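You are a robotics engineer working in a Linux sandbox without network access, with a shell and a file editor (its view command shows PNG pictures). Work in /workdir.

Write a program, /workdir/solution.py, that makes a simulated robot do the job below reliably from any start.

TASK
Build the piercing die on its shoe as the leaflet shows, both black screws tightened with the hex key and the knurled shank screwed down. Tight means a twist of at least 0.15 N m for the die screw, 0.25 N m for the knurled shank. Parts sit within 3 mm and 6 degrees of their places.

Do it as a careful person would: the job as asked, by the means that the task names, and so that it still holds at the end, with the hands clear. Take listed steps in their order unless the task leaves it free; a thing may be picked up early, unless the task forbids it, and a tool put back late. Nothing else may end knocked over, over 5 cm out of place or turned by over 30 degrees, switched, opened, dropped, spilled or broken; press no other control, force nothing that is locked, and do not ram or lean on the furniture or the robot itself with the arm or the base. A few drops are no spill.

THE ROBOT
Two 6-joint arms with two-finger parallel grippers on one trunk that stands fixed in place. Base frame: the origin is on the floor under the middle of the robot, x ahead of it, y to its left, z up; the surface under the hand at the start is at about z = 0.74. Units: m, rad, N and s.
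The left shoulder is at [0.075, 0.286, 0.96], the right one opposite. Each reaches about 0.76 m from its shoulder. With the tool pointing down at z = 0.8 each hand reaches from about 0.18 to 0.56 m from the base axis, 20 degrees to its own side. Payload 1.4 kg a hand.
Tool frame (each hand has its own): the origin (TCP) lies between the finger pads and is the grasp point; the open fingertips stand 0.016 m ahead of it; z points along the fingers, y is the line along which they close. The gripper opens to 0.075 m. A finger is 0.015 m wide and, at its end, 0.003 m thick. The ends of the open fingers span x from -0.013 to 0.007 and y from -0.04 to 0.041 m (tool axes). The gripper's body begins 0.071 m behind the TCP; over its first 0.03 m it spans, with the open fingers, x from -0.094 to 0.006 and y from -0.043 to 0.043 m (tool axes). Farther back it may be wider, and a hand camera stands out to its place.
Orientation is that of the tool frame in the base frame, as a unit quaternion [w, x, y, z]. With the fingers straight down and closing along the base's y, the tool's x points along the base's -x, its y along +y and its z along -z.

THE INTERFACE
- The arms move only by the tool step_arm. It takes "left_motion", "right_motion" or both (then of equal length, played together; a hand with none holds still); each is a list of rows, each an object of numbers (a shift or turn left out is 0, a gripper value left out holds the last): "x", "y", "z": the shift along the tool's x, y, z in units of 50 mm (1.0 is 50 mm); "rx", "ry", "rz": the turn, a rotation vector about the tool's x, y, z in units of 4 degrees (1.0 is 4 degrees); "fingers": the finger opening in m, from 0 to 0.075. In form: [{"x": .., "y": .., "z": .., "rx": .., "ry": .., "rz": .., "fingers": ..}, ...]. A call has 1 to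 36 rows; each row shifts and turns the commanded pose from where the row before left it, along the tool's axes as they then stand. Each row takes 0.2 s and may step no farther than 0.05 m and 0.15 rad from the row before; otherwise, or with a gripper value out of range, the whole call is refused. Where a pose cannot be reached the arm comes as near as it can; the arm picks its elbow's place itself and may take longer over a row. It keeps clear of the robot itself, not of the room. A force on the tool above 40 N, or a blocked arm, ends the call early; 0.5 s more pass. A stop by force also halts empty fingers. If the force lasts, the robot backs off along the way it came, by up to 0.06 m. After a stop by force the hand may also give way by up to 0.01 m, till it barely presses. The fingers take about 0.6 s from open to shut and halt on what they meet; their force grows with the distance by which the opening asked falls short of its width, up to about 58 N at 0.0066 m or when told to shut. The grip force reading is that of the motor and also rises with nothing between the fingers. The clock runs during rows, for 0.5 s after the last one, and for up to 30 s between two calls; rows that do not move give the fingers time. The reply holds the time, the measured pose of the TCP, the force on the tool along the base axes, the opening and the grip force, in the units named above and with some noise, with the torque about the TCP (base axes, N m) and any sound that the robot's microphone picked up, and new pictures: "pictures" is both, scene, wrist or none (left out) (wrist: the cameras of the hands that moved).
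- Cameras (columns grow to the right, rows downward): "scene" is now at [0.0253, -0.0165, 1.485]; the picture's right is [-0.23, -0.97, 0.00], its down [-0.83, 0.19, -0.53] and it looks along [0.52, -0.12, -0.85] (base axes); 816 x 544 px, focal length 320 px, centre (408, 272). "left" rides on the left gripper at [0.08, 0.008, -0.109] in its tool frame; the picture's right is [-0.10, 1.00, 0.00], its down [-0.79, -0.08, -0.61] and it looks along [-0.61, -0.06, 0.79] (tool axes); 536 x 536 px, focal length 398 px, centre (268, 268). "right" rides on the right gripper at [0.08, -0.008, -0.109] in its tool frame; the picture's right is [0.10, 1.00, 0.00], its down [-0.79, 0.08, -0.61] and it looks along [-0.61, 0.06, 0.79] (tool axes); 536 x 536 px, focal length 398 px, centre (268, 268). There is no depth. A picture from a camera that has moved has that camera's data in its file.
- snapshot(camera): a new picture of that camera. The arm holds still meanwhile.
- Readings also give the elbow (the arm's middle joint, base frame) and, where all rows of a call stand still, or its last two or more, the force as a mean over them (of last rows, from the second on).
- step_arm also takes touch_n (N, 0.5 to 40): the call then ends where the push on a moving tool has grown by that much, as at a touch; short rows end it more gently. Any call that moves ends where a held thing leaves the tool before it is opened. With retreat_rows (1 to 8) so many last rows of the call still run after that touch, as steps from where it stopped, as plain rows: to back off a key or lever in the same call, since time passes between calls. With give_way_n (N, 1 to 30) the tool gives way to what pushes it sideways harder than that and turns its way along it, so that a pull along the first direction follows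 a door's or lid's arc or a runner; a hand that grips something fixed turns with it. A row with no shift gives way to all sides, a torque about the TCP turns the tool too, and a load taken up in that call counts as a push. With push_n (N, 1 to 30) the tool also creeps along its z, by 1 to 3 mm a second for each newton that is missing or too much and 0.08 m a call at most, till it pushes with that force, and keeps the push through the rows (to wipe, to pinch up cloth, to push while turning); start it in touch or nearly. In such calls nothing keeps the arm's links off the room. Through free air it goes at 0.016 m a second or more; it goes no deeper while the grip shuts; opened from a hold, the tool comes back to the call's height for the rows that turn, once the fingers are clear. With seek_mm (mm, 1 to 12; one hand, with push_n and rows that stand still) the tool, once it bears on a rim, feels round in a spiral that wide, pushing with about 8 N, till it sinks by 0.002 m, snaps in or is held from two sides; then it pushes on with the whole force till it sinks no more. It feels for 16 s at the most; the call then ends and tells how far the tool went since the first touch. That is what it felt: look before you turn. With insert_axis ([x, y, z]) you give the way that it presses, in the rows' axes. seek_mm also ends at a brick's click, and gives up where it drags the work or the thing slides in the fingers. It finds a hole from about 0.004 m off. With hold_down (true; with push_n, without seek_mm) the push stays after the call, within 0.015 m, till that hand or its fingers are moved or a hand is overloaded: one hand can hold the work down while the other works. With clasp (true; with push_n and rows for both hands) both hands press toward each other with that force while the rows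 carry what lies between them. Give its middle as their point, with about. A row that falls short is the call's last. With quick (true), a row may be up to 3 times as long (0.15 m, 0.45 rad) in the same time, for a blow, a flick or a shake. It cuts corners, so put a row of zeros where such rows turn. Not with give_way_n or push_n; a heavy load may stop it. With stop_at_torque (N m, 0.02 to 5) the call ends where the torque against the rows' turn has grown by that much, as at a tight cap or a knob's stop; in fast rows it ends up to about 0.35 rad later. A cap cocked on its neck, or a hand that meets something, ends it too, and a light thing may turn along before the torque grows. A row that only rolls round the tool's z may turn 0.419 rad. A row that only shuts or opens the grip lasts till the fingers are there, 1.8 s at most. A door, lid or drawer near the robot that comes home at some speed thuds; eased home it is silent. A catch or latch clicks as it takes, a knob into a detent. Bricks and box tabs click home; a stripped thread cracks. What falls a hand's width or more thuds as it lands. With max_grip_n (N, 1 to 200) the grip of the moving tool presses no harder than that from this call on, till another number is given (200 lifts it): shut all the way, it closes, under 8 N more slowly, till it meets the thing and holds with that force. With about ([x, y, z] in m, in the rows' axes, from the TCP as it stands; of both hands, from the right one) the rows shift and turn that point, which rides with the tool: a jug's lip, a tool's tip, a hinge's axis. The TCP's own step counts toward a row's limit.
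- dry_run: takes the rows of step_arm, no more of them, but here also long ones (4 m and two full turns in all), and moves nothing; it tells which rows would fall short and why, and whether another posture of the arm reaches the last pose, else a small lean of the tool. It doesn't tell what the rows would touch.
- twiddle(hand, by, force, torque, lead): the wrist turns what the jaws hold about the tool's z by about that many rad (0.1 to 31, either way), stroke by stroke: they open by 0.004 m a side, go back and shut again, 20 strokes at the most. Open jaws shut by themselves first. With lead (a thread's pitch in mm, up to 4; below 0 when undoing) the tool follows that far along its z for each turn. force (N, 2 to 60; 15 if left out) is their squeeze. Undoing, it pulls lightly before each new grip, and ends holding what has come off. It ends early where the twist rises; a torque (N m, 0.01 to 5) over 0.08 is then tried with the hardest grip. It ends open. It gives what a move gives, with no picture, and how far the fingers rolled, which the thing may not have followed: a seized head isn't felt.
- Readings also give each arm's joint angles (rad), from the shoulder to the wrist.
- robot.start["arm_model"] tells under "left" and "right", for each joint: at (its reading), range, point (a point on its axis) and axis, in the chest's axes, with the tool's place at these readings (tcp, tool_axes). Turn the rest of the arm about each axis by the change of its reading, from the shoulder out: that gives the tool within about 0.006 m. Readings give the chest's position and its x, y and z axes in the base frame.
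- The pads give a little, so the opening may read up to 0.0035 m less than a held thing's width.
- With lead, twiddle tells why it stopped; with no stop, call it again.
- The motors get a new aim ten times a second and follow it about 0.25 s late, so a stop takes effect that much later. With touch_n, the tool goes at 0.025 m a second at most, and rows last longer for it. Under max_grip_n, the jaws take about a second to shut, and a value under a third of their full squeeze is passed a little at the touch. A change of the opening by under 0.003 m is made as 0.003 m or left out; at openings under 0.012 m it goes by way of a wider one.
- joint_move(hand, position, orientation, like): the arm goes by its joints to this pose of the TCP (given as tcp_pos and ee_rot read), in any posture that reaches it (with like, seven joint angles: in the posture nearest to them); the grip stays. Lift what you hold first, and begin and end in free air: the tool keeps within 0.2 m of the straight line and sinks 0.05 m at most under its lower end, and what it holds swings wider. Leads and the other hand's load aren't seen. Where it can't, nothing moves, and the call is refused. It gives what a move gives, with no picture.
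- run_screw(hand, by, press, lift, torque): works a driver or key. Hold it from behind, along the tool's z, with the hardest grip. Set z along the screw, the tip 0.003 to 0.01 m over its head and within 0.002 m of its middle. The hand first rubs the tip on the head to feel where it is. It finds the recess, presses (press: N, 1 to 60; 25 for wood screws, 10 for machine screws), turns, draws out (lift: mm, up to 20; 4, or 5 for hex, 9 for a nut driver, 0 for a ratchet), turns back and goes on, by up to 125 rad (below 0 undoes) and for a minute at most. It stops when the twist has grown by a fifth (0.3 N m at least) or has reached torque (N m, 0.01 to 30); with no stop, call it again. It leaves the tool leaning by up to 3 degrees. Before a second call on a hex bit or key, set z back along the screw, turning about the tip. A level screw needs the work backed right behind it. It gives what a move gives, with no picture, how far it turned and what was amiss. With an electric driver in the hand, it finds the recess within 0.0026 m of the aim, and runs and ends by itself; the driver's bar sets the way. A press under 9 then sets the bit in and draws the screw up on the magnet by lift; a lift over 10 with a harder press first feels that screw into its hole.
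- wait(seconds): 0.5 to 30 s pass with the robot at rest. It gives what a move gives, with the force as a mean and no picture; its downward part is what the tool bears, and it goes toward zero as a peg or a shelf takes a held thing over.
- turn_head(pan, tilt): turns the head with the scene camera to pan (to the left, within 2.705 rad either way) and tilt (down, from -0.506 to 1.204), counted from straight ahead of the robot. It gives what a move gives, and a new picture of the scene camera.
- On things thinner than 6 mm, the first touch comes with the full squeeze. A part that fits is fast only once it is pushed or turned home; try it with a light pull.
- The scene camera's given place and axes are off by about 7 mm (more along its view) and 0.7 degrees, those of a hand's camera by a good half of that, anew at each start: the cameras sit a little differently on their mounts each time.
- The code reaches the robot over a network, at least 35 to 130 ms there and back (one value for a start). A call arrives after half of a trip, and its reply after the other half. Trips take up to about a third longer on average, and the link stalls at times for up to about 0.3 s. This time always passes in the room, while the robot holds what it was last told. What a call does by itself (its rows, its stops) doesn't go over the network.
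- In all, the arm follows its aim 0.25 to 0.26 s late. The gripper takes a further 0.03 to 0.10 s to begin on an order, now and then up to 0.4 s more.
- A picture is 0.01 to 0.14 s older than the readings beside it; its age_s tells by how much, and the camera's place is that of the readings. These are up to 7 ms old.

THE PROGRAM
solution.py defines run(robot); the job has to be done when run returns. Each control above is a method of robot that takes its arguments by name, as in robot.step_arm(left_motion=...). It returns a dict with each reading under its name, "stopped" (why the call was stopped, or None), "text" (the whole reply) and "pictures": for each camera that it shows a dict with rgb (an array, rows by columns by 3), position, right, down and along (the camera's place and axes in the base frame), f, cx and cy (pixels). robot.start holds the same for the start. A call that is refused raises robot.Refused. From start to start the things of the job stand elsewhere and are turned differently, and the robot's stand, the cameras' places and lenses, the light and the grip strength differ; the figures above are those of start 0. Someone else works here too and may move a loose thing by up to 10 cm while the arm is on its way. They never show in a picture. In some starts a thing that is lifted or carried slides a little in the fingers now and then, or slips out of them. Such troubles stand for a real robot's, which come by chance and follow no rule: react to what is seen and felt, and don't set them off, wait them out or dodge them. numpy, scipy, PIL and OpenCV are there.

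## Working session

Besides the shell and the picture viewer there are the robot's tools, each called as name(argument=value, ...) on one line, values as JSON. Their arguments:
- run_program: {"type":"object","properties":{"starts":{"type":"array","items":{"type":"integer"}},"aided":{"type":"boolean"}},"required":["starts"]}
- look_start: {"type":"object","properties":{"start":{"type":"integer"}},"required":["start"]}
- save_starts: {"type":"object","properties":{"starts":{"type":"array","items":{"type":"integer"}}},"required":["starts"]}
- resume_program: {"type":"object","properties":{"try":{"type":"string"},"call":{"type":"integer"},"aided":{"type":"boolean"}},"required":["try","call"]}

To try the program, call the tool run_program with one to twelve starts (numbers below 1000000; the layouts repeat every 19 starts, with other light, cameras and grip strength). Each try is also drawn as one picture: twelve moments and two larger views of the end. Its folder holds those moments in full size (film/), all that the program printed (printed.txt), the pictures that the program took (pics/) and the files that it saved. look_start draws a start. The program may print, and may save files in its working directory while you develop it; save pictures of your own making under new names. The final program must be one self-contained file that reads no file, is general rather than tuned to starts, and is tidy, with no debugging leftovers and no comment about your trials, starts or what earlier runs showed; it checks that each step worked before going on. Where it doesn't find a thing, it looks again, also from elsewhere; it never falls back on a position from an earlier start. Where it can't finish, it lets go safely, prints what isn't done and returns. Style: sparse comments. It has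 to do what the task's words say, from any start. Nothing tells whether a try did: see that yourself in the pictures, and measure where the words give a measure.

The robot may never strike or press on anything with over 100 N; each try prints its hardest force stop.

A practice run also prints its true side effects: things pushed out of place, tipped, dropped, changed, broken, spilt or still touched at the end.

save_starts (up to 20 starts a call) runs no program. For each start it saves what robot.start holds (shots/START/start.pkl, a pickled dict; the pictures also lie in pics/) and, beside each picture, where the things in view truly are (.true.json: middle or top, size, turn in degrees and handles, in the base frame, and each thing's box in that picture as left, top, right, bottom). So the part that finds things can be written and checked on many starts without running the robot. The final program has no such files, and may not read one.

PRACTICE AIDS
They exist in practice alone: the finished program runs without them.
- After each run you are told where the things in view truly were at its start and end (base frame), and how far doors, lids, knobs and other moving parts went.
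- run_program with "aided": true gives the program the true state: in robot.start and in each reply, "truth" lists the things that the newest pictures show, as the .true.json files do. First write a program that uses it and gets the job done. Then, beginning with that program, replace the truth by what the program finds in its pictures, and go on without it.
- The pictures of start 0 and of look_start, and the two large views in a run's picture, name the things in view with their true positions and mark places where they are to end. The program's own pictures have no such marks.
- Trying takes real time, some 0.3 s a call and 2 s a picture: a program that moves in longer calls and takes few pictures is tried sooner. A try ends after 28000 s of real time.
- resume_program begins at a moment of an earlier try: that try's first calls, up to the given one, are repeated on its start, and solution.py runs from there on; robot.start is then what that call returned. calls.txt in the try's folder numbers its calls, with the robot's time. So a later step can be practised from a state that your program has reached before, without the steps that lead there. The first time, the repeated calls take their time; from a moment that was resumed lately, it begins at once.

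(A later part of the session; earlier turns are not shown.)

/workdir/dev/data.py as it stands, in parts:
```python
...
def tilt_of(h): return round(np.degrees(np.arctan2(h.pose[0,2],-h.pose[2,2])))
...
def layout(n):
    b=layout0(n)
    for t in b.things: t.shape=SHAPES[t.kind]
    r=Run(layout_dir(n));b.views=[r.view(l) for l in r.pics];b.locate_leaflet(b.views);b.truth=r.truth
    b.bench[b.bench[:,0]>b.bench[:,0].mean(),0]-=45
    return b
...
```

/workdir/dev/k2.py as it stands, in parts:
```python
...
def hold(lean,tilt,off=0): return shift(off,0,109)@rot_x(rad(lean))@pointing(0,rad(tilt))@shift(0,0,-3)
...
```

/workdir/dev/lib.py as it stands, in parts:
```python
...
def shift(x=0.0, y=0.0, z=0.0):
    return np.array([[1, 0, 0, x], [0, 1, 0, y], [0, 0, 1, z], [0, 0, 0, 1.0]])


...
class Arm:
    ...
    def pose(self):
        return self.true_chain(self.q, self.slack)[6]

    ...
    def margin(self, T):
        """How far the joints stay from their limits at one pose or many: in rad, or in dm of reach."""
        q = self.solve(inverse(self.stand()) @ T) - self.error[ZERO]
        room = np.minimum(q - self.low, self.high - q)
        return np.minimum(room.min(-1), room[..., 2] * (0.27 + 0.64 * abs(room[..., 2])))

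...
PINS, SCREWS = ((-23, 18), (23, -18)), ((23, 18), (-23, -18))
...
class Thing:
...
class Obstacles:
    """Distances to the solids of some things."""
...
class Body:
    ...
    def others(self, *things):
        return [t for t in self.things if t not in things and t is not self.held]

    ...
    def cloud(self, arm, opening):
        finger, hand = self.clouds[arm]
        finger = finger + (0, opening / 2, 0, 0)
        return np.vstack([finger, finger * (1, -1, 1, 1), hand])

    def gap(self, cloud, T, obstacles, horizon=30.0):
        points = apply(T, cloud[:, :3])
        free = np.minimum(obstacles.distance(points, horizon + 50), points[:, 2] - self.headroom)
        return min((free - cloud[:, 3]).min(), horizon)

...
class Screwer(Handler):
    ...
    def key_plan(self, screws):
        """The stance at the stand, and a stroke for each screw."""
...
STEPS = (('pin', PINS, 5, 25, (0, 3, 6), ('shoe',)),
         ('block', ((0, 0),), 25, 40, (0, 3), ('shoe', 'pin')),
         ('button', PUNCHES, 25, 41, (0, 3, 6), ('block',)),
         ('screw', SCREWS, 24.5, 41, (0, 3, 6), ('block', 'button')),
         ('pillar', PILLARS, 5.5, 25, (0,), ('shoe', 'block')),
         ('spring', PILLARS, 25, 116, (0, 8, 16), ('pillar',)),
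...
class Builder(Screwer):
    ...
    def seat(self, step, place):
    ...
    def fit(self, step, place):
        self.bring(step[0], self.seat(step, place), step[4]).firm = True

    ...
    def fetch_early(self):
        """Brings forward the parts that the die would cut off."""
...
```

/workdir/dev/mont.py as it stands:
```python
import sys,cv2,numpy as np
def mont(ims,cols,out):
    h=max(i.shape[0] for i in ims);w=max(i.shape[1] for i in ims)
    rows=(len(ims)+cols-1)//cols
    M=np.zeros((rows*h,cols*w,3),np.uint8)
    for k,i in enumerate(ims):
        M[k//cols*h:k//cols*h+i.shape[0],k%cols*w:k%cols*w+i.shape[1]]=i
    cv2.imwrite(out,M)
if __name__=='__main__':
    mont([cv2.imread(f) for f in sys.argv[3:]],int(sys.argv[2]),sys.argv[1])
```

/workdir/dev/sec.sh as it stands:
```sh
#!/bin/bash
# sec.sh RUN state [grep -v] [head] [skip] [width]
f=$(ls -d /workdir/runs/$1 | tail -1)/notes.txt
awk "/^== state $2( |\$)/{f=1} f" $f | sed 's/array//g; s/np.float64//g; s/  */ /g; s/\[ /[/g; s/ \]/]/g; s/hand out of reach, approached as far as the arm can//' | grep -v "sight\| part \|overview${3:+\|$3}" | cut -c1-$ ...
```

```bash
cd /workdir/dev; cat p1.py | head -50; export OMP_NUM_THREADS=1 OPENBLAS_NUM_THREADS=1; cat > k3.py <<'EOF'
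from data import *
import lib,sys
from multiprocessing import Pool
def job(n):
    b=layout(n);b.jobs=[]
    if not hasattr(b,'home'): b.home=Thing('key',[t for t in b.things if t.kind=='key'][0].pose)
    b.things=[t for t in b.things if t.kind not in('block','pin','button','screw')]
    b.things.append(Thing('block',b.shoe.pose@shift(z=25)))
    S=[Thing('screw',b.shoe.pose@shift(*p,24.5)) for p in SCREWS]
    try:
        o,st=b.key_plan(S);a=o.arm
        print(n,a.name,'tilt',tilt_of(o.hold),'skew',o.opening-40,'margin %.2f %.2f'%(a.margin(o.tool),a.margin(shift(z=35)@o.tool)),'gap %.0f'%b.gap(b.cloud(a,75),o.tool,Obstacles(b.others(b.key))),[(s.length,round(s.cost-600/s.length,1)) for s in st],flush=True)
    except Trouble as e: print(n,e)
if __name__=='__main__':
    with Pool(2) as p: p.map(job,range(19),1)
EOF
python k3.py
```

```text
from data import *
SEQ=[('pin',PINS,5,25,(0,3,6)),('block',[(0,0)],25,40,(0,3)),('button',PUNCHES,25,41,(0,3,6)),('screw',SCREWS,25,41,(0,3,6)),('pillar',PILLARS,6,25,(0,)),('spring',PILLARS,25,116,(0,8,16)),('plate',[(0,0)],75,116,(0,)),('bush',PILLARS,75,116,(0,3,6)),('punch',PUNCHES,56,93,(0,4,8)),('shank',[(0,0)],91,93,(0,))]
def dry(b,verbose=True):
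  out=[]
  for kind,places,z,mouth,drops in SEQ[5:]:
    for t in [t for t in b.things if t.kind==kind]:
        if b.cut_off(t):
            c,s,d,site=b.route(t,Site(b,t,b.shoe.pose@shift(*places[0],z),[b.shoe],mouth,drops),False)
            out.append(f'EARLY {kind} {c:.1f} {t.middle.round()} {site and site.pose[:3,3].round()}')
            if s: t.pose=site.pose
  for kind,places,z,mouth,drops in SEQ:
    for p in places:
        T=b.shoe.pose@shift(*p,z)
        for k in range(4):
            t0=time.time();L=[t for t in b.things if t.kind==kind and not t.firm]
            if not L: break
            t=L[0];dst=Site(b,t,T,[b.shoe],mouth,drops)
            c,s,d,site=b.route(t,dst)
            if not s: out.append(f'{kind} NO WAY {t.middle}');b.things.remove(t);b.things.append(Thing(kind,T));b.things[-1].firm=True;break
            o=f'{kind} {s.arm.name[0]} c{c:.1f} a{tilt_of(s.hold)} ({s.hold.cost:.1f},{s.cost:.1f},{d.cost:.1f}) drop{d.drop} {time.time()-t0:.0f}s'
            if site is not dst: o+=f' from {t.middle.round()} VIA {site.pose[:3,3].round()} {site.pose[2,2]:.1f}'
            if verbose or c>12.9 or c>9 and site is dst: out.append(o)
            t.pose=site.pose
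            if site is dst: t.firm=True;break
  return out
if __name__=='__main__':
    b=state('019_start1/state108.pkl');print('\n'.join(dry(b)))
0 right tilt 56 skew 12 margin 0.25 0.19 gap 30 [(126, np.float64(0.2)), (126, np.float64(0.2))]
1 right tilt 32 skew 6 margin 0.24 0.13 gap 30 [(126, np.float64(0.2)), (126, 0.2)]
2 right tilt 8 skew 0 margin 0.64 0.52 gap 30 [(126, np.float64(0.3)), (126, np.float64(0.3))]
3 right tilt 16 skew 0 margin 0.29 0.18 gap 30 [(126, np.float64(0.3)), (126, np.float64(0.3))]
4 right tilt 40 skew 12 margin 0.35 0.25 gap 30 [(126, np.float64(0.2)), (126, np.float64(0.2))]
5 right tilt 16 skew 0 margin 0.32 0.21 gap 30 [(126, np.float64(0.2)), (126, np.float64(0.3))]
6 right tilt 48 skew 17 margin 0.30 0.22 gap 30 [(126, np.float64(0.2)), (126, np.float64(0.2))]
7 right tilt 32 skew 6 margin 0.26 0.16 gap 30 [(126, 0.2), (126, 0.2)]
8 right tilt 40 skew 12 margin 0.24 0.15 gap 30 [(126, np.float64(0.3)), (126, np.float64(0.3))]
9 right tilt 48 skew 17 margin 0.24 0.16 gap 30 [(126, np.float64(0.2)), (126, np.float64(0.3))]
10 right tilt 48 skew 17 margin 0.23 0.14 gap 30 [(126, 0.2), (126, 0.2)]
11 right tilt 48 skew 17 margin 0.20 0.12 gap 30 [(126, np.float64(0.4)), (126, np.float64(0.3))]
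12 right tilt 48 skew 12 margin 0.26 0.17 gap 30 [(126, 0.2), (126, np.float64(0.2))]
13 right tilt 64 skew 22 margin 0.36 0.30 gap 30 [(126, np.float64(0.5)), (126, np.float64(0.5))]
14 right tilt 32 skew 6 margin 0.35 0.25 gap 30 [(126, np.float64(0.2)), (126, np.float64(0.2))]
15 right tilt 48 skew 17 margin 0.25 0.17 gap 30 [(126, 0.2), (126, np.float64(0.2))]
16 left tilt 48 skew 6 margin 0.23 0.15 gap 30 [(126, np.float64(1.5)), (126, np.float64(0.7))]
17 right tilt 24 skew 0 margin 0.35 0.22 gap 30 [(126, np.float64(0.3)), (126, np.float64(0.3))]
18 right tilt 40 skew 6 margin 0.27 0.17 gap 30 [(126, 0.2), (126, 0.2)]
```

```bash
cd /workdir/dev; export OMP_NUM_THREADS=1 OPENBLAS_NUM_THREADS=1; cat > p3.py <<'EOF'
from data import *
import lib,sys
from multiprocessing import Pool
def job(n):
    b=layout(n);out=[];t0=time.time();b.origin=None
    def carry(t,s,d):
        a=s.arm;c=s.hold.cost+s.cost+d.cost
        ms=[min(a.margin(x.tool),a.margin(shift(z=x.rise)@x.tool)) for x in(s,d)]
        if c>8 or min(ms)<.1 or not d.seat.hosts or b.rack in d.seat.hosts: out.append(f'{t.kind} {a.name[0]} c{c:.1f} a{tilt_of(s.hold)} m{ms[0]:.2f},{ms[1]:.2f}'+(f' VIA {d.seat.pose[2,2]:.1f}' if not d.seat.hosts else ' RACK' if b.rack in d.seat.hosts else ''))
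        t.pose,t.seat=d.seat.pose,d.seat
    b.carry=carry;b.search=lambda *a:0
    b.fetch_early()
    for step in STEPS:
        for p in step[1]:
            try: b.fit(step,p)
            except Trouble as e:
                out.append('!!'+str(e));t=Thing(step[0],b.seat(step,p).pose);t.firm=True;b.things.append(t)
    print(n,f'{time.time()-t0:.0f}s','; '.join(out),flush=True)
if __name__=='__main__':
    with Pool(2) as p: p.map(job,[int(a) for a in sys.argv[1:]] or range(19),1)
EOF
timeout 570 python p3.py
```

```text
0 32s screw l c2.9 a-80 m0.77,0.68 VIA 0.2
1 34s 
3 38s screw r c3.2 a104 m0.60,0.36 VIA 0.2; bush r c8.3 a52 m0.11,0.74
2 57s screw l c2.6 a-88 m0.59,0.67 VIA 0.2; !!no punch is within reach
4 40s screw l c2.6 a88 m0.67,0.79 VIA 0.2; screw l c3.3 a104 m0.29,0.41 VIA 0.2; bush r c8.6 a56 m0.13,0.64
5 38s screw l c2.7 a88 m0.47,0.62 VIA 0.2; shank l c9.8 a80 m0.23,0.57
6 23s screw r c9.3 a64 m0.17,0.51
7 35s screw l c2.9 a88 m0.39,0.54 VIA 0.2
8 34s shank l c3.4 a144 m0.39,0.75 VIA -0.3
10 21s !!no pin is within reach; screw l c11.5 a-40 m0.15,0.17; !!no screw is within reach; shank l c3.0 a-72 m0.33,0.97 VIA -0.3
9 30s screw l c8.2 a-40 m0.10,0.31; screw l c3.2 a104 m0.38,0.46 VIA 0.2
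12 28s !!no button is within reach; screw l c5.6 a-40 m0.36,1.06 VIA 0.2; !!no bush is within reach; shank l c9.0 a72 m0.07,0.89
11 47s pin r c17.8 a-40 m0.32,0.41; screw l c3.3 a-72 m0.26,0.93 VIA 0.2; !!no pillar is within reach; shank r c10.3 a80 m0.39,0.22
13 27s screw l c3.6 a-96 m0.12,0.76 VIA 0.2
14 39s screw l c4.5 a120 m0.38,0.35 VIA 0.2
15 32s shank r c7.6 a152 m0.75,0.85 VIA -0.3; screw l c2.6 a88 m0.61,0.59 VIA 0.2
17 43s screw l c8.4 a-32 m0.10,0.21
16 80s !!no pin is within reach; !!no pin is within reach; screw l c4.0 a-88 m0.68,0.71 VIA 0.2; !!no screw is within reach; !!no pillar is within reach; !!no punch is within reach; !!no punch is within reach; !!no shank is within reach
18 35s screw l c12.7 a180 m0.53,0.61 VIA 0.2
```

run_program(starts=[9,10,11,12,13,14,15,16], aided=true)

```text
start 9: the program ran to its end; ended at 2661 s after 1984 calls; force stops 0; side effects: none; picture: runs/050_start9/film.png
truly, at the start (base frame, m): guide pillar middle [0.543, 0.27, 0.801], turned -90.0 degrees; dowel pin middle [0.374, 0.264, 0.757], turned -3.0 degrees; die button middle [0.644, 0.185, 0.752], turned -153.0 degrees; die spring middle [0.403, -0.169, 0.765], turned -81.0 degrees; guide bush middle [0.622, -0.156, 0.753], turned 146.0 degrees; punch middle [0.447, -0.055, 0.764], turned -115.0 degrees; guide pillar middle [0.543, 0.22, 0.801], turned -90.0 degrees; dowel pin middle [0.435, 0.019, 0.757], turned 126.0 degrees; die spring middle [0.568, -0.197, 0.765], turned 87.0 degrees; guide bush middle [0.36, -0.431, 0.753], turned -146.0 degrees; punch middle [0.623, -0.08, 0.764], turned 107.0 degrees; die block middle [0.604, -0.339, 0.748], turned -143.0 degrees; punch plate middle [0.379, -0.271, 0.749], turned 11.0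 degrees; die screw middle [0.557, 0.079, 0.745], turned 174.0 degrees; die screw middle [0.36, 0.341, 0.745], turned -32.0 degrees; knurled shank middle [0.319, -0.039, 0.759], turned 80.0 degrees
truly, at the end (base frame, m): punch middle [0.508, -0.072, 0.819], turned -112.0 degrees; punch plate middle [0.508, -0.06, 0.824], turned 92.0 degrees; die screw middle [0.49, -0.037, 0.774], turned 175.0 degrees; knurled shank middle [0.508, -0.06, 0.859], turned -173.0 degrees
calls 1983 real 1587 cpu 123 MB 412

start 10: the program ran to its end; ended at 661 s after 457 calls; force stops 0; side effects: none; picture: runs/050_start10/film.png
truly, at the start (base frame, m): guide pillar middle [0.543, 0.22, 0.801], turned -90.0 degrees; dowel pin middle [0.587, -0.014, 0.757], turned -38.0 degrees; die button middle [0.43, -0.002, 0.752], turned 83.0 degrees; guide bush middle [0.374, -0.194, 0.753], turned -37.0 degrees; punch middle [0.368, -0.016, 0.764], turned 57.0 degrees; guide pillar middle [0.543, 0.17, 0.801], turned -90.0 degrees; dowel pin middle [0.521, 0.28, 0.745], turned 91.0 degrees; die button middle [0.406, -0.114, 0.752], turned 1.0 degrees; die spring middle [0.428, -0.058, 0.765], turned 76.0 degrees; punch middle [0.556, 0.062, 0.764], turned 72.0 degrees; die block middle [0.523, -0.293, 0.748], turned -118.0 degrees; punch plate middle [0.394, -0.373, 0.749], turned 59.0 degrees; die screw middle [0.684, 0.146, 0.745], turned -37.0 degrees; knurled shank middle [0.631, 0.066, 0.759], turned 138.0 degrees; red hex key middle [0.618, -0.49, 0.805], turned -90.0 degrees
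truly, at the end (base frame, m): dowel pin middle [0.49, -0.133, 0.763], turned 22.0 degrees; die button middle [0.508, -0.123, 0.778], turned 66.0 degrees; guide bush middle [0.374, -0.194, 0.753], turned -37.0 degrees; punch middle [0.368, -0.016, 0.764], turned 57.0 degrees; dowel pin middle [0.526, -0.087, 0.762], turned 13.0 degrees; die button middle [0.508, -0.098, 0.778], turned -69.0 degrees; die spring middle [0.428, -0.058, 0.765], turned 76.0 degrees; die block middle [0.508, -0.11, 0.773], turned -90.0 degrees; die screw middle [0.49, -0.087, 0.779], turned 95.0 degrees
GAVE UP no screw is within reach fit a screw
calls 456 real 413 cpu 88 MB 412

start 11: the program ran to its end; ended at 3613 s after 2730 calls; force stops 1, the hardest at 43 N; side effects: none; picture: runs/050_start11/film.png
truly, at the start (base frame, m): guide pillar middle [0.493, 0.02, 0.801], turned -90.0 degrees; dowel pin middle [0.47, -0.145, 0.745], turned 91.0 degrees; die button middle [0.592, -0.228, 0.752], turned -157.0 degrees; die spring middle [0.593, -0.31, 0.765], turned -51.0 degrees; guide bush middle [0.563, -0.41, 0.753], turned 141.0 degrees; punch middle [0.268, -0.14, 0.764], turned -49.0 degrees; guide pillar middle [0.493, -0.03, 0.801], turned -90.0 degrees; dowel pin middle [0.273, 0.0, 0.757], turned 141.0 degrees; die button middle [0.393, -0.187, 0.752], turned 148.0 degrees; die spring middle [0.37, -0.68, 0.765], turned -109.0 degrees; guide bush middle [0.343, -0.433, 0.753], turned -73.0 degrees; punch middle [0.297, -0.04, 0.764], turned 120.0 degrees; die block middle [0.564, -0.508, 0.748], turned 109.0 degrees; punch plate middle [0.391, -0.557, 0.749], turned 34.0 degrees; die screw middle [0.33, -0.109, 0.745], turned -119.0 degrees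; die screw middle [0.548, -0.164, 0.745], turned 70.0 degrees
truly, at the end (base frame, m): guide pillar middle [0.493, 0.02, 0.801], turned -90.0 degrees; die spring middle [0.37, -0.68, 0.765], turned -109.0 degrees; punch plate middle [0.391, -0.557, 0.749], turned 34.0 degrees
GAVE UP no key is within reach put the key back
calls 2728 real 1933 cpu 189 MB 484

start 12: the program ran to its end; ended at 2093 s after 1571 calls; force stops 3, the hardest at 44 N; side effects: none; picture: runs/050_start12/film.png
truly, at the start (base frame, m): guide pillar middle [0.543, 0.27, 0.801], turned -90.0 degrees; dowel pin middle [0.369, 0.284, 0.757], turned 172.0 degrees; die button middle [0.412, 0.364, 0.752], turned 144.0 degrees; guide bush middle [0.677, -0.346, 0.753], turned 128.0 degrees; punch middle [0.627, 0.233, 0.764], turned -68.0 degrees; guide pillar middle [0.543, 0.22, 0.801], turned -90.0 degrees; dowel pin middle [0.614, 0.283, 0.757], turned 108.0 degrees; die button middle [0.371, -0.137, 0.752], turned 150.0 degrees; die spring middle [0.392, -0.313, 0.765], turned -86.0 degrees; punch middle [0.352, -0.037, 0.764], turned -54.0 degrees; die block middle [0.453, -0.449, 0.748], turned 5.0 degrees; punch plate middle [0.502, -0.255, 0.749], turned 0.0 degrees; die screw middle [0.336, 0.058, 0.745], turned 155.0 degrees; die screw middle [0.633, 0.038, 0.745], turned -33.0 degrees; knurled shank middle [0.61, -0.05, 0.759], turned 85.0 degrees; red hex key middle [0.618, -0.44, 0.805], turned -90.0 degrees
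truly, at the end (base frame, m): guide pillar middle [0.508, -0.002, 0.8], turned -76.0 degrees; dowel pin middle [0.49, -0.083, 0.762], turned -165.0 degrees; die button middle [0.508, -0.047, 0.778], turned 7.0 degrees; die spring middle [0.508, -0.118, 0.79], turned 119.0 degrees; guide bush middle [0.508, -0.118, 0.829], turned 156.0 degrees; guide pillar middle [0.508, -0.118, 0.8], turned -175.0 degrees; die button middle [0.508, -0.072, 0.778], turned -91.0 degrees; guide bush middle [0.713, -0.479, 0.753], turned -4.0 degrees; die block middle [0.508, -0.06, 0.773], turned 90.0 degrees; punch plate middle [0.507, -0.06, 0.824], turned 91.0 degrees
GAVE UP the bush could not be brought to its place fit a bush
calls 1570 real 1205 cpu 147 MB 406

start 13: the program ran to its end; ended at 4135 s after 3913 calls; force stops 0; side effects: none; picture: runs/050_start13/film.png
truly, at the start (base frame, m): guide pillar middle [0.543, 0.37, 0.801], turned -90.0 degrees; dowel pin middle [0.65, 0.235, 0.757], turned 108.0 degrees; die button middle [0.631, 0.06, 0.752], turned -134.0 degrees; die spring middle [0.399, -0.391, 0.765], turned -151.0 degrees; guide bush middle [0.613, -0.055, 0.753], turned -33.0 degrees; punch middle [0.408, 0.469, 0.764], turned 22.0 degrees; guide pillar middle [0.543, 0.32, 0.801], turned -90.0 degrees; dowel pin middle [0.473, 0.464, 0.757], turned -170.0 degrees; die button middle [0.352, 0.273, 0.752], turned -38.0 degrees; die spring middle [0.399, -0.07, 0.765], turned -2.0 degrees; guide bush middle [0.512, -0.21, 0.753], turned -127.0 degrees; punch middle [0.627, 0.446, 0.764], turned -30.0 degrees; die block middle [0.608, -0.148, 0.748], turned -24.0 degrees; punch plate middle [0.406, -0.187, 0.749], turned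 58.0 degrees; die screw middle [0.328, 0.063, 0.745], turned -149.0 degrees; die screw middle [0.576, 0.16, 0.745], turned -127.0 degrees
truly, at the end (base frame, m): guide pillar middle [0.512, 0.096, 0.82], turned -174.0 degrees; die spring middle [0.508, -0.019, 0.79], turned -136.0 degrees; guide bush middle [0.512, 0.096, 0.829], turned -28.0 degrees; die spring middle [0.511, 0.096, 0.79], turned 33.0 degrees; die block middle [0.508, 0.04, 0.773], turned 90.0 degrees; punch plate middle [0.51, 0.038, 0.824], turned 88.0 degrees; die screw middle [0.49, 0.063, 0.774], turned 134.0 degrees; knurled shank middle [0.456, 0.188, 0.758], turned 45.0 degrees
GAVE UP the shank could not be brought to its place fit a shank
calls 3912 real 3545 cpu 156 MB 398

start 14: the program ran to its end; ended at 3689 s after 3015 calls; force stops 0; side effects: none; picture: runs/050_start14/film.png
truly, at the start (base frame, m): guide pillar middle [0.443, 0.17, 0.801], turned -90.0 degrees; dowel pin middle [0.547, 0.174, 0.757], turned 177.0 degrees; die button middle [0.258, 0.131, 0.752], turned 148.0 degrees; die spring middle [0.34, -0.191, 0.765], turned -119.0 degrees; guide bush middle [0.466, -0.301, 0.753], turned 22.0 degrees; punch middle [0.571, -0.11, 0.764], turned 5.0 degrees; guide pillar middle [0.443, 0.12, 0.801], turned -90.0 degrees; dowel pin middle [0.504, 0.14, 0.757], turned 178.0 degrees; die button middle [0.52, -0.074, 0.752], turned 7.0 degrees; guide bush middle [0.622, -0.425, 0.753], turned 47.0 degrees; punch middle [0.463, -0.207, 0.764], turned 54.0 degrees; die block middle [0.439, -0.429, 0.748], turned -80.0 degrees; punch plate middle [0.28, -0.313, 0.749], turned -83.0 degrees; die screw middle [0.302, -0.113, 0.745],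 turned -164.0 degrees; die screw middle [0.572, -0.029, 0.745], turned 126.0 degrees; knurled shank middle [0.287, -0.052, 0.759], turned -122.0 degrees
truly, at the end (base frame, m): guide pillar middle [0.523, -0.053, 0.755], turned -73.0 degrees; die button middle [0.408, -0.172, 0.778], turned -68.0 degrees; die spring middle [0.41, -0.23, 0.79], turned -148.0 degrees; guide bush middle [0.464, -0.199, 0.779], turned -160.0 degrees; punch middle [0.464, -0.129, 0.769], turned 56.0 degrees; guide pillar middle [0.41, -0.23, 0.82], turned 170.0 degrees; dowel pin middle [0.426, -0.137, 0.762], turned 136.0 degrees; die button middle [0.408, -0.147, 0.778], turned -5.0 degrees; die spring middle [0.517, -0.055, 0.755], turned 107.0 degrees; guide bush middle [0.465, -0.083, 0.779], turned 157.0 degrees; punch middle [0.464, -0.154, 0.769], turned -169.0 degrees; die block middle [0.408, -0.16, 0.773], turned 90.0 degrees; punch plate middle [0.464, -0.141, 0.774], turned 89.0 degrees; die screw middle [0.39, -0.137, 0.774], turned 175.0 degrees; die screw middle [0.426, -0.183, 0.774], turned 134.0 degrees; knurled shank middle [0.396, -0.149, 0.812], turned -64.0 degrees
GAVE UP the shank could not be brought to its place fit a shank
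calls 3014 real 2801 cpu 177 MB 400

start 15: the program ran to its end; ended at 2396 s after 1805 calls; force stops 0; side effects: none; picture: runs/050_start15/film.png
truly, at the start (base frame, m): guide pillar middle [0.543, 0.27, 0.801], turned -90.0 degrees; dowel pin middle [0.371, 0.314, 0.757], turned 158.0 degrees; die button middle [0.404, 0.007, 0.752], turned 119.0 degrees; die spring middle [0.631, -0.034, 0.765], turned -179.0 degrees; guide bush middle [0.424, -0.252, 0.753], turned -18.0 degrees; punch middle [0.343, -0.008, 0.764], turned -137.0 degrees; guide pillar middle [0.543, 0.22, 0.801], turned -90.0 degrees; dowel pin middle [0.527, 0.084, 0.757], turned 80.0 degrees; die button middle [0.623, 0.106, 0.752], turned -47.0 degrees; guide bush middle [0.429, -0.449, 0.753], turned 80.0 degrees; punch middle [0.644, -0.139, 0.764], turned -98.0 degrees; die block middle [0.633, -0.287, 0.748], turned -122.0 degrees; punch plate middle [0.346, -0.195, 0.749], turned 101.0 degrees; die screw middle [0.458, 0.35, 0.745], turned 125.0 degrees; die screw middle [0.362, 0.263, 0.745], turned -179.0 degrees; knurled shank middle [0.618, -0.072, 0.758], turned -79.0 degrees
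truly, at the end (base frame, m): guide pillar middle [0.507, -0.002, 0.8], turned -79.0 degrees; guide bush middle [0.509, -0.118, 0.829], turned 23.0 degrees; punch middle [0.508, -0.073, 0.819], turned -135.0 degrees; knurled shank middle [0.508, -0.06, 0.859], turned 143.0 degrees
calls 1804 real 1426 cpu 115 MB 416

start 16: the program ran to its end; ended at 3205 s after 2227 calls; force stops 0; side effects: none; picture: runs/050_start16/film.png
truly, at the start (base frame, m): guide pillar middle [0.393, 0.52, 0.801], turned -90.0 degrees; dowel pin middle [0.289, 0.346, 0.757], turned 101.0 degrees; die button middle [0.442, 0.257, 0.752], turned 6.0 degrees; die spring middle [0.498, 0.075, 0.765], turned -119.0 degrees; guide bush middle [0.407, -0.101, 0.753], turned -162.0 degrees; punch middle [0.506, 0.312, 0.764], turned 8.0 degrees; guide pillar middle [0.393, 0.47, 0.801], turned -90.0 degrees; die spring middle [0.34, -0.136, 0.765], turned 28.0 degrees; guide bush middle [0.402, -0.034, 0.753], turned -63.0 degrees; die block middle [0.481, 0.16, 0.748], turned 54.0 degrees; punch plate middle [0.246, 0.025, 0.749], turned -158.0 degrees; die screw middle [0.511, 0.491, 0.745], turned 150.0 degrees; die screw middle [0.415, 0.356, 0.745], turned -21.0 degrees; knurled shank middle [0.213, 0.401, 0.759], turned 79.0 degrees; red hex key middle [0.468, -0.19, 0.805], turned -90.0 degrees; leaflet middle [0.664, 0.273, 0.873], turned -94.0 degrees
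truly, at the end (base frame, m): guide pillar middle [0.357, 0.248, 0.8], turned -90.0 degrees; guide bush middle [0.356, 0.248, 0.829], turned -126.0 degrees; guide pillar middle [0.359, 0.132, 0.8], turned 29.0 degrees; guide bush middle [0.359, 0.132, 0.829], turned -51.0 degrees; die block middle [0.358, 0.19, 0.773], turned -90.0 degrees; punch plate middle [0.358, 0.19, 0.824], turned 92.0 degrees; knurled shank middle [0.358, 0.19, 0.859], turned -161.0 degrees
calls 2225 real 1874 cpu 184 MB 379
```

```bash
cd /workdir; sed -n '3p;8p;15p;30p' /tmp/mem.log; cat > dev/s.sh <<'EOF'
#!/bin/bash
# s.sh RUNGLOB : events only
for d in /workdir/runs/$1; do echo "#### $(basename $d)"; sed 's/array//g; s/np.float64//g; s/  */ /g' $d/notes.txt | awk '/^== state/{s=$3" "$5" "$6} /PECK|LOST|TROUBLE|GAVE|REFUSED|STOP|tight path -[1-9][0-9]/{ if ($0 !~ /torque grew/) {k=$1; if (s!=ps){printf "\n[%s]", s; ps=s; pk=""; pl=""}; if (k=="PECK") printf "+"; else if ($0==pl) printf "*"; else {sub(/ the /," "); printf " %s;", substr($0,1,'${2:-50}')}; if (k!="PECK") pl=$0; pk=k}}' | cut -c1-${3:-330}; echo; done | grep -v '^$'
EOF
dev/s.sh '050*'
```

```text
10:39:27 1689 2295 1.16 17
10:44:27 2156 1827 1.90 17
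10:51:28 1962 2022 1.24 15
11:06:29 1305 2679 0.43 9
#### 050_start10
[226 a pin] TROUBLE left hand does not get to its place; TROUBLE left hand does not get to its place;
[453 a screw] GAVE UP no screw is within reach;
#### 050_start11
[208 a pin]  STOP right stopped in row 6 (right hand): force o; TROUBLE right hand does not get to its place; TROUBLE right hand does not get to its place;  STOP right None [('right hand out of reach, appro;  STOP right None [('right hand out of reach, appro;  STOP right None [('right hand out of reach, appro;  STOP right None [
[481 a screw] LOST screw is not where it was;
[574  ] TROUBLE a screw does not get tight;++++++
[2182  ] TROUBLE right hand does not get to its place; LOST key is not where it was;
[2601 the key] GAVE UP no key is within reach;
#### 050_start12
[1119  ]+
[1395 a bush] LOST bush is not where it was;
[1481 a bush] LOST bush did not come between the fingers;  STOP right stopped in row 20 (right hand): force ;  STOP right stopped in row 4 (right hand): force o;  STOP right stopped in row 3 (right hand): force o;  tight path -15.03 right [ 548.46 -527.53 225.54] ; TROUBLE no clear path;  tight path -16.88 right [ 611.56 -440.89
#### 050_start13
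[1637 a shank]++++++++++++++++++++++++++++ TROUBLE shank does not go in;++++++++++++++++++++++++++++ TROUBLE shank does not go in;++++++++++++++++++++++++++++ TROUBLE shank does not go in;++++++++++++++++++++++++++++ TROUBLE shank does not go in;++++++++++++++++++++++++++++ TROUBLE shank does not go in;++++++++++++++++++++++++++
#### 050_start14
[356 a screw]+
[1050  ]++++++
[1217 a pillar]  tight path -18.0 right [ 432.03 -246.31 198.31] [;  STOP right None [('right hand out of reach, appro;  STOP right None [('right hand out of reach, appro;  tight path -18.0 right [ 431.41 -242.99 197.33] [;  STOP right None [('right hand out of reach, appro;  STOP right None [('right hand out of reach, appro;  t
[1274 a spring]  STOP left None [('left hand out of reach, approac;
[1444 a bush]++
[1592 a shank]++++++++++++++++++++++++++++ TROUBLE shank does not go in;++++++++++++++++++++++++++++ TROUBLE shank does not go in;++++++++++++++++++++++++++++ TROUBLE shank does not go in;++++++++++++++++++++++++++++ TROUBLE shank does not go in; LOST shank is not in its place; TROUBLE right hand does not get to its place; TROUB
#### 050_start15
#### 050_start16
[163 a pin]+
[463  ]  tight path -18.0 right [450.97 24.12 151.82] [168;  STOP right None [('right hand out of reach, appro;  STOP right None [('right hand out of reach, appro;  tight path -18.0 right [425.94 31.15 155.06] [168;  STOP right None [('right hand out of reach, appro;  STOP right None [('right hand out of reach, appro;  tight pat
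[1010  ]  STOP right None [('right hand out of reach, appro;  STOP right None [('right hand out of reach, appro;  STOP right None [('right hand out of reach, appro;  STOP right None [('right hand out of reach, appro;  STOP right None [('right hand out of reach, appro;  STOP right None [('right hand out of reach, appro;  STOP rig
[1597  ]  REFUSED left [-1.68 0.16 2.01] it found no way th;
[1628 a pillar] LOST pillar is not where it was; LOST pillar is not where it was; LOST pillar is not where it was;
[1964 a bush]++
[2107 a shank]  STOP right None [('right hand out of reach, appro;
#### 050_start9
[460 the screws] TROUBLE right hand does not get to its place; TROUBLE right hand does not get to its place;  tight path -11.55 right [ 601.62 -436.19 104.6 ] ;
[940  ]  STOP right None [('right hand out of reach, appro;  STOP right None [('right hand out of reach, appro;  STOP right None [('right hand out of reach, appro;  STOP right None [('right hand out of reach, appro;
[1840 a shank]+
```

```bash
cd /workdir; grep "== state" runs/050_start13/notes.txt | grep pillar; S=$(grep "== state" runs/050_start13/notes.txt | grep pillar | head -1 | cut -d' ' -f3); dev/sec.sh 050_start13 $S "wide" 36; grep "== state" runs/050_start14/notes.txt | grep pillar;  S=$(grep "== state" runs/050_start14/notes.txt | grep pillar | head -1 | cut -d' ' -f3); dev/sec.sh 050_start14 $S "wide" 50
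```

```text
== state 1287 fit a pillar
== state 1319 fit a pillar
== state 1287 put the key back
== state 1287 fit a pillar
pillar plan left 0.83 0.88 tilt 32 [-4.56 0. 102.12] drop 0 [554.1 317.39 61.] to [518.1 -18.79 5.5]
 spot pillar q 2.62 0.8 share 0.87 108 [1. 0.5 0.] [0. 0.61 -0.6 0.09]
 miss [0.24 -0.26 0.32]
 grip 15.1 16.0 [0.43 0.37 1.2 0.35 0.06 0.05]
 lag left [3.39 -0.81 -3.11] [5.2 -0.58 -0.23] None
 vantages 100 [(0, 212, 148, 50), (1, 293, -135, 15)]
 host left 0.78 115 [1.17 -0.79 -1.24 0.27 0.27 0.2] [0.48 0.37 0.5]
 host right 0.67 184 [2.27 -1.2 0.06 0.04 -0.02 -0.02] [0.77 0.85 0.45]
 track 2 0.8 175 [-0.32 0.47 1.41] slip [-1.09 -0.19 0.64 0.1 -0.02 -0.06] arm [-1.26 1.45 1.4] [0.34 0.34 0.35]
 miss [-0.71 0.83 -0.06]
 down -1.89 -1 [-4.98 3.44] F [-1.5 0.4 0.] -1.9
 host left 0.8 90 [-0.01 0.02 0.16 0.16 0.23 0.01] [0.54 0.39 0.57]
 host right 0.76 173 [2.03 -0.93 0.33 0.07 -0.08 0.03] [0.77 0.81 0.44]
 inspect pillar 0.63 175 [0.29 -0.01 -0.18] 0.03 [0.63, 0.66, 0.6, 0.59, 0.58, 0.57] (([-10.1 , 0.79, -0.5]), -120.0, 0)
== state 1319 fit a pillar
pillar plan left 0.64 0.64 tilt 24 [-3.1 0. 102.66] drop 0 [555.03 367.89 61.] to [517.89 97.21 5.5]
 spot pillar q 1.99 0.78 share 0.77 102 [1. -1. 0.] [-0.91 0.33 -0.74 0.2]
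 miss [-0.56 -0.26 -0.78]
 grip 15.1 16.0 [-0.29 0.23 -0.2 0.09 0.22 0.19]
 lag left [3.86 0.22 1.07] [3.96 0.15 1.14] None
 vantages 100 [(0, 219, 133, 55), (1, 294, -142, 21)]
 host left 0.81 222 [0.16 -1.71 0.87 0.08 0.17 0.01] [0.34 0.36 0.42]
 host right 0.61 223 [1.93 2.13 -0.35 -0.06 -0.17 0.04] [0.46 0.34 0.36]
 track 2 0.68 172 [1.05 1.13 0.17] slip [-1.39 -0.2 -0.28 -0.21 0.02 0.09] arm [0.1 1.79 -0.62] [0.3 0.34 0.39]
 miss [0.3 -0.76 -1.55]
 down -1.46 -1 [-2.7 3.87] F [-2.9 1.5 0.9] -0.6
 host left 0.77 243 [-0.2 0.88 0.32 0.17 0.24 0.07] [0.34 0.35 0.41]
 host right 0.74 218 [2.03 1.73 -0.23 -0.03 -0.13 -0.05] [0.45 0.34 0.35]
 inspect pillar 0.69 167 [0.14 -0.07 -1.42] 0.04 [0.69, 0.59, 0.61, 0.61, 0.61, 0.6] (([-9.89, 0.79, -0.5]), -165.0, 0)
== state 1353 fit a spring
spring plan right 0.64 0.97 tilt 24 [-3.25 0. 39.31] drop 0 [410.25 -393.25 25.] to [518.1 -18.79 25.]
 spot spring q 1.83 1.0 share 0.67 109 [2.5 3. 0.] [-0.1 -0.26 -0.46 -0.22]
 miss [0.13 -0.54 0.39]
 grip 30.4 32.0 [-0.03 0.13 0.83 0.06 0.31 0.02]
== state 1182 fit a pillar
== state 1217 fit a pillar
== state 1182 put the key back
== state 1182 fit a pillar
pillar plan right 1.12 0.83 tilt 32 [-4.56 0. 85.12] drop 0 [441.64 136.93 61.] to [419.75 -202.15 5.5]
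 spot pillar q 1.63 0.81 share 0.85 114 [1. 1. 0.] [-0.13 0.33 0.6 0.29]
 miss [0.24 0.02 0.23]
 grip 15.2 16.0 [0.16 0.61 0.31 0.15 0.02 0.21]
 vantages 100 [(0, 200, 140, 50), (1, 340, 76, 25)]
 host right 0.88 102 [2.65 0.65 0. 0.19 0.13 -0.12] [0.46 0.38 0.52]
 host left 0.74 250 [0.32 0.87 -0.02 -0.07 0.43 0.09] [0.37 0.47 0.37]
 track 2 0.92 143 [-2.66 -0.88 -0.34] slip [-0.03 0.19 0.59 -0.03 -0.21 0.] arm [-3.26 -0.62 0.15] [0.35 0.32 0.39]
 miss [-0.32 -0.42 -0.05]
 down -1.42 -1 [-2.53 0.48] F [-0.3 -0.1 0.8] -0.5
 host right 0.88 86 [-0.63 -0.4 0.13 0.26 0.16 -0.18] [0.46 0.39 0.53]
 host left 0.77 243 [0.14 0.74 0.14 -0.06 0.43 0.13] [0.37 0.48 0.37]
 inspect pillar 0.86 166 [0.03 0.02 -1.29] 0.05 [0.86, 0.76, 0.75, 0.71, 0.7, 0.73] (([-11.75, -15.85, -0.5]), 179.0, 0)
== state 1217 fit a pillar
pillar plan left 0.52 0.8 tilt -16 [4.47 0. 85.16] drop 0 [440.18 186.39 61.] to [415.02 -86.25 5.5]
 spot pillar q 1.07 0.64 share 0.61 96 [2. 3. 0.] [-0.55 -0.48 -0.52 0.38]
 miss [-0.03 -0.14 0.67]
 grip 15.0 16.0 [0.19 -0.16 1.36 -0.16 -0.11 0.06]
 vantages 74 [(1, 351, -84, 37), (1, 418, -164, 23)]
 tight path -18.0 right [432.03 -246.31 198.31] [163.73 -145.1 178.45] 0
 STOP right None [('right ', 'row 1 (row 1: the arm would meet the other arm; short by 0.014 m and 0.07 rad)')] [4.7 -0.9 1.3] 75.0
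 STOP right None [('right ', 'row 1 (row 1: the arm would meet the other arm; short by 0.011 m and 0.0 rad)')] [2.9 -0.6 0.7] 75.0
 tight path -18.0 right [431.41 -242.99 197.33] [163.73 -145.1 178.45] 0
 STOP right None [('right ', 'row 1 (row 1: the arm would meet the other arm; short by 0.017 m and 0.07 rad)')] [2.2 -0.6 1.] 75.0
 STOP right None [('right ', 'row 1 (row 1: the arm would meet the other arm; short by 0.009 m and 0.0 rad)')] [2.9 0.3 -0.4] 75.0
 tight path -18.0 right [431.21 -243.28 197.75] [163.73 -145.1 178.45] 0
 STOP right None [('right ', 'row 1 (row 1: the arm would meet the other arm; short by 0.016 m and 0.07 rad)')] [2.3 -0.2 -0.1] 75.0
 STOP right None [('right ', 'row 1 (row 1: the arm would meet the other arm; short by 0.01 m and 0.0 rad)')] [2.9 -0.4 -0.1] 75.0
 host left 0.91 269 [1.52 0.99 -0.15 -0.12 0.14 0.01] [0.33 0.32 0.41]
 host right 0.88 207 [1.19 0.22 -0.45 0.06 0.05 -0.05] [0.34 0.49 0.43]
 track 2 0.76 118 [-2.58 -1.21 0.9] slip [-0.06 0.06 -0.19 -0.06 -0.69 -0.02] arm [-1.64 -0.76 0.74] [0.28 0.33 0.53]
 miss [1. 0.56 0.17]
 down -1.22 -1 [-4.51 0.54] F [-1.4 1.3 -0.3] 0.0
 STOP left None [('left ', 'row 2 (row 2: the arm would meet the other arm; short by 0.011 m and 0.0 rad)')] [2.5 -3.4 -1.6] 29.9
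 tight path -18.0 right [430.52 -242.94 197.57] [163.73 -145.1 178.45] 0
 STOP right None [('right ', 'row 1 (row 1: the arm would meet the other arm; short by 0.015 m and 0.07 rad)')] [2.9 -1.1 0.2] 75.0
 STOP right None [('right ', 'row 1 (row 1: the arm would meet the other arm; short by 0.011 m and 0.0 rad)')] [2.1 -0.4 0.3] 75.0
 tight path -18.0 right [430.43 -242.95 197.57] [163.73 -145.1 178.45] 0
 STOP right None [('right ', 'row 1 (row 1: the arm would meet the other arm; short by 0.014 m and 0.07 rad)')] [2. 0.1 -0.5] 75.0
 tight path -18.0 right [416.97 -244.18 212.72] [163.73 -145.1 178.45] 0
 STOP right None [('right ', 'row 1 (row 1: the arm would meet the other arm; short by 0.011 m and 0.052 rad)')] [-3.9 0.7 -2.3] 75.0
 host left 0.94 220 [0.14 0.19 1.45 -0.14 0.2 -0.01] [0.32 0.32 0.38]
 host right 0.83 203 [1.33 -0.59 -0.5 0.06 0.03 -0.23] [0.34 0.5 0.44]
 inspect pillar 0.72 141 [-0.06 -0.11 -3.04] 0.16 [0.72, 0.67, 0.63, 0.6, 0.62, 0.57] (([-7.02, -15.75, -0.5]), -136.0, 0)
== state 1274 fit a spring
spring plan right 0.44 0.51 tilt 8 [-1.11 0. 47.92] drop 0 [351.76 -177.33 25.] to [419.75 -202.15 25.]
 STOP left None [('left ', 'row 4 (row 4: the arm would meet the other arm; short by 0.011 m and 0.0 rad)')] [-2. 3.9 -0.8] 29.9
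 lag left [-2.75 4.15 5.57] [-0.35 0.13 1.21] None
```

```bash
cd /workdir; dev/sec.sh 050_start13 1353 "wide\|host\|miss\|vant\|spot" 48;  dev/sec.sh 050_start14 1274 "wide\|host\|miss\|vant\|spot" 44
```

```text
== state 1353 fit a spring
spring plan right 0.64 0.97 tilt 24 [-3.25 0. 39.31] drop 0 [410.25 -393.25 25.] to [518.1 -18.79 25.]
 grip 30.4 32.0 [-0.03 0.13 0.83 0.06 0.31 0.02]
 track 2 0.5 111 [-1.04 1.04 0.42] slip [-0.34 0.32 -0.29 -0.03 0.41 0.02] arm [-0.85 0.76 0.02] [0.4 0.34 0.49]
 down -0.5 -1 [0.11 0.99] F [-2.9 -0.6 0.9] -0.9
 inspect spring 0.6 124 [0.04 -0.42 -0.45] 0.2 [0.6, 0.58, 0.51, 0.52, 0.48, 0.45] (([-10.1 , -0.21, 0.]), -165.0, 0)
== state 1401 fit a spring
spring plan left 0.64 0.65 tilt 24 [-3.25 0. 39.31] drop 0 [409.1 -70.42 25.] to [517.89 97.21 25.]
 lag right [-4.68 0.89 2.64] [-1.48 0.13 1.28] None
 grip 31.2 32.0 [0.42 0.13 0.3 -0.03 -0.2 0.1]
 track 2 0.59 108 [-0.27 1.78 0.55] slip [0.18 0.09 0.15 0.22 -0.22 -0.08] arm [-0.26 1.82 0.76] [0.37 0.34 0.37]
 down 0.16 -1 [-1.39 1.7] F [-0.4 0. 0.1] -1.4
 inspect spring 0.65 120 [-0.54 -0.1 0.1] -0.23 [0.65, 0.67, 0.45, 0.48, 0.42, 0.46] (([-10.89, 0.79, 0.]), 27.0, 0)
== state 1446 fit a plate
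plate plan right 1.33 1.74 tilt 40 [-5.92 0. 17.39] drop 0 [416.35 -186.19 9.] to [517.99 39.21 75.]
 grip 49.9 50.0 [0.03 -0.73 -0.22 -0.07 -0.06 -0.01]
 lag right [6.31 5.42 0.58] [5.75 3.12 0.45] None
 track 2 0.68 312 [-1.99 -0.93 -0.57] slip [0.34 0.1 0.17 0.17 -0.08 0.03] arm [-1.92 -0.79 -0.22] [0.35 0.39 0.38]
 down -2.45 -1 [-1.45 -4.04] F [-0.2 -0.4 -0.6] -4.0
 inspect plate 0.74 349 [1.21 -0.43 0.49] -0.39 [0.74, 0.31, 0.25, 0.28, 0.29, 0.23] (([-8.99, 0.79, 0.]), 90.0, 0)
== state 1483 fit a bush
bush plan right 0.64 2.39 tilt 24 [-3.1 0. 32.66] drop 6 [522.11 -211.02 13.5] to [518.1 -18.79 75.]
 grip 28.6 30.0 [0.59 0.45 1.49 0.13 0.1 -0.08]
 track 2 0.54 171 [-0.07 2.08 1.73] slip [-0.33 0.17 0.75 -0.07 -2.06 0.01] arm [-1.24 1.18 2.29] [0.4 0.34 0.37]
 down 0.91 -1 [0.75 0.28] F [3.1 2.9 4.4] -2.1
 inspect bush 0.67 163 [-0.16 0.08 1.42] -0.08 [0.67, 0.66, 0.37, 0.33, 0.26, 0.27] (([-9.1 , 0.79, 0.5]), -98.0, 0)
== state 1521 fit a bush
bush plan right 1.12 2.41 tilt 40 [-5.92 0. 33.39] drop 6 [621.6 -55.97 13.5] to [517.89 97.21 75.]
 grip 26.8 30.0 [1.02 0.28 0.54 0.03 -0.1 0.05]
 lag right [5.1 -0.28 0.43] [3.34 0.68 0.3] None
 track 2 0.67 165 [-1.45 -0.05 3.12] slip [-1.38 0.31 0.81 -0.03 -0.6 0.01] arm [-2.52 -1.6 2.85] [0.43 0.34 0.33]
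 down 0.19 -1 [-0.55 -0.8] F [-1. -1.2 0.3] -2.2
 inspect bush 0.6 172 [-0.06 -0.11 1.9] 0.06 [0.6, 0.55, 0.39, 0.3, 0.2, 0.24] (([-9.89, 0.79, 0.5]), -21.0, 0)
== state 1564 fit a punch
punch plan left 0.64 1.96 tilt 24 [-3.1 0. 53.66] drop 4 [419.86 467.57 23.5] to [519.14 26.28 56.]
 grip 12.5 14.0 [-0.02 -0.46 0.95 0.15 -0.17 0.17]
 track 2 0.83 94 [0.07 1.34 2.47] slip [0.03 -0.1 -1.46 -0.31 -0.43 0.14] arm [0.22 1.05 1.15] [0.35 0.34 0.38]
 down 0.66 -1 [-0.76 1.38] F [0.9 0.5 1.6] 1.3
 inspect punch 0.7 83 [0.14 0.08 0.34] -0.03 [0.7, 0.68, 0.27, 0.19, 0.16, 0.14] (([-10.14, 1.72, 0.5]), -10.0, 0)
== state 1600 fit a punch
punch plan left 1.08 2.04 tilt 32 [-4.56 0. 53.12] drop 4 [639.3 444.86 23.5] to [519.26 51.28 56.]
 grip 12.5 14.0 [-0.48 -0.48 1.24 0.26 0.16 0.13]
 track 2 0.91 99 [1.42 -1.66 1.54] slip [-1.09 -0.27 0.72 0.2 -0.36 -0.13] arm [0.61 -0.21 1.58] [0.35 0.34 0.33]
 down 0.51 -1 [-1.81 0.43] F [-0.8 -0.1 1.7] 1.5
 inspect punch 0.76 80 [0.3 -0.06 0.25] -0.08 [0.76, 0.32, 0.27, 0.26, 0.23, 0.29] (([-10.26, 1.72, 0.5]), -91.0, 0)
== state 1637 fit a shank
shank plan left 1.44 3.45 tilt -64 [10.54 0. 24.47] drop 0 [466.44 187. 19.06] to [519.2 38.78 92.5]
 grip 42.6 44.0 [-0.22 0.04 0.01 -0.05 0.24 0.3]
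== state 1274 fit a spring
spring plan right 0.44 0.51 tilt 8 [-1.11 0. 47.92] drop 0 [351.76 -177.33 25.] to [419.75 -202.15 25.]
 STOP left None [('left ', 'row 4 (row 4: the arm would meet the other arm; short by 0.011 m and 0.0 rad)')] [-2. 3.9 -0.8] 29.9
 lag left [-2.75 4.15 5.57] [-0.35 0.13 1.21] None
 grip 30.8 32.0 [0.69 -0.53 1.62 -0.01 -0.03 -0.12]
 track 2 0.56 114 [0. 1.52 0.8] slip [0.07 0.08 0.83 0.07 -2.32 -0.] arm [-1.51 1.01 1.61] [0.4 0.36 0.47]
 down 1.47 -1 [0.85 1.11] F [1.3 0.6 6.4] 0.1
 inspect spring 0.74 136 [0.36 -0.04 1.41] -0.1 [0.74, 0.65, 0.58, 0.56, 0.53, 0.53] (([-11.75, -15.85, 0.]), -147.0, 0)
== state 1326 fit a spring
spring plan right 0.69 0.64 tilt 24 [-3.96 0. 41.52] drop 0 [571.54 -418.6 25.] to [415.02 -86.25 25.]
 grip 30.6 32.0 [0.08 0.45 1.19 -0.01 0.2 0.06]
 track 2 0.56 116 [-0.99 0.79 -1.74] slip [-0.89 0.2 1.53 0.05 -0.49 -0.03] arm [-2.35 -0.26 -0.69] [0.41 0.34 0.45]
 down -0.08 -1 [-2.23 0.58] F [1.9 0. -0.5] -1.8
 inspect spring 0.7 136 [-0.41 -0.15 -0.22] 0.35 [0.7, 0.63, 0.52, 0.53, 0.47, 0.49] (([-8.02, -15.75, 0.]), 15.0, 0)
== state 1373 fit a plate
plate plan right 0.71 0.51 tilt 8 [-1.11 0. 17.92] drop 0 [295.67 -304.73 9.] to [417.39 -144.2 75.]
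 grip 49.9 50.0 [0.49 1.25 0.59 -0.09 0.24 0.07]
 track 2 0.98 169 [0.12 -0.04 -0.51] slip [0.13 0.17 0.84 0.03 0.04 -0.26] arm [0.29 -0.02 0.34] [2. 2. 2.]
 down -0.34 -1 [-2.4 1.03] F [-4. -2.5 -1.4] -2.4
 inspect plate 0.77 360 [-2.9 -0.31 0.33] -0.12 [0.77, 0.37, 0.26, 0.23, 0.19, 0.24] (([-12.39, -16.8 , 0.]), 90.0, 0)
== state 1409 fit a bush
bush plan right 0.4 1.63 tilt 0 [1.5 0. 33.] drop 6 [480.82 -282.15 13.5] to [419.75 -202.15 75.]
 grip 28.6 30.0 [-0.1 -0.15 -0.49 -0.29 0.16 -0.18]
 track 2 0.68 154 [-1.68 -0.21 -0.84] slip [0.7 0.22 -0.01 0.08 -2.4 0.02] arm [-1.4 -0.5 -0.79] [0.73 0.35 1.43]
 down -0.89 -1 [-0.9 0.65] F [0.3 -0.1 1.4] -0.3
 inspect bush 0.69 167 [0.35 -0.46 1.63] -0.02 [0.69, 0.67, 0.24, 0.22, 0.26, 0.18] (([-11.75, -15.85, 0.5]), -156.0, 0)
== state 1444 fit a bush
bush plan right 0.99 1.95 tilt 32 [-4.56 0. 34.12] drop 6 [641.29 -400.15 13.5] to [415.02 -86.25 75.]
 lag right [2.09 2.38 -3.9] [-0.91 0.61 -0.86] None
 grip 27.1 30.0 [0.63 0.23 1.84 0.19 0.19 -0.05]
 track 2 0.57 189 [-1.99 1.59 -1.09] slip [-2.06 0.21 2.8 -0.12 0.38 0.06] arm [-1.62 -1.44 0.23] [0.39 0.32 0.34]
 down 11.17 5.8 [-1.17 -1.12] F [0.6 -2.2 10.8] 0.6
 track 2 0.59 162 [-0.17 -0.17 0.42] slip [0.4 -0. -0.52 -0.03 0.24 0.01] arm [-1.81 -0.89 0.44] [1.85 1.83 1.78]
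 foot [-0.54 1.03 -23.76]
 down 10.8 2.24 [-0.51 1.46] F [0.5 -2.3 15.1] 3
 PECK 0.0 0.0 10.8
 track 2 0.53 187 [0.36 0.74 0.46] slip [-0.36 0.01 0.38 0.1 0.13 -0.06] arm [-1.48 -0.6 1.04] [0.42 0.32 0.33]
 down 11.95 7.24 [-2.61 1.42] F [1.5 -0.5 9.6] -1.1
 track 2 0.6 188 [-0.53 0.74 0.04] slip [-0.28 -0.01 0.38 -0.03 -0.14 0.01] arm [-1.99 -0.36 1.24] [1.79 1.83 1.77]
 foot [-0.19 2.25 -22.94]
 down 11.11 3.06 [-0.42 2.66] F [0.5 -3. 16.3] 3
 PECK -0.0 0.0 11.11
 down 0.29 -1 [-0.96 -0.54] F [0.4 -1.4 1.9] 0.6
 inspect bush 0.6 165 [-0.07 -0.09 1.39] 0.21 [0.6, 0.53, 0.32, 0.29, 0.24, 0.2] (([-8.02, -15.75, 0.5]), 158.0, 0)
```

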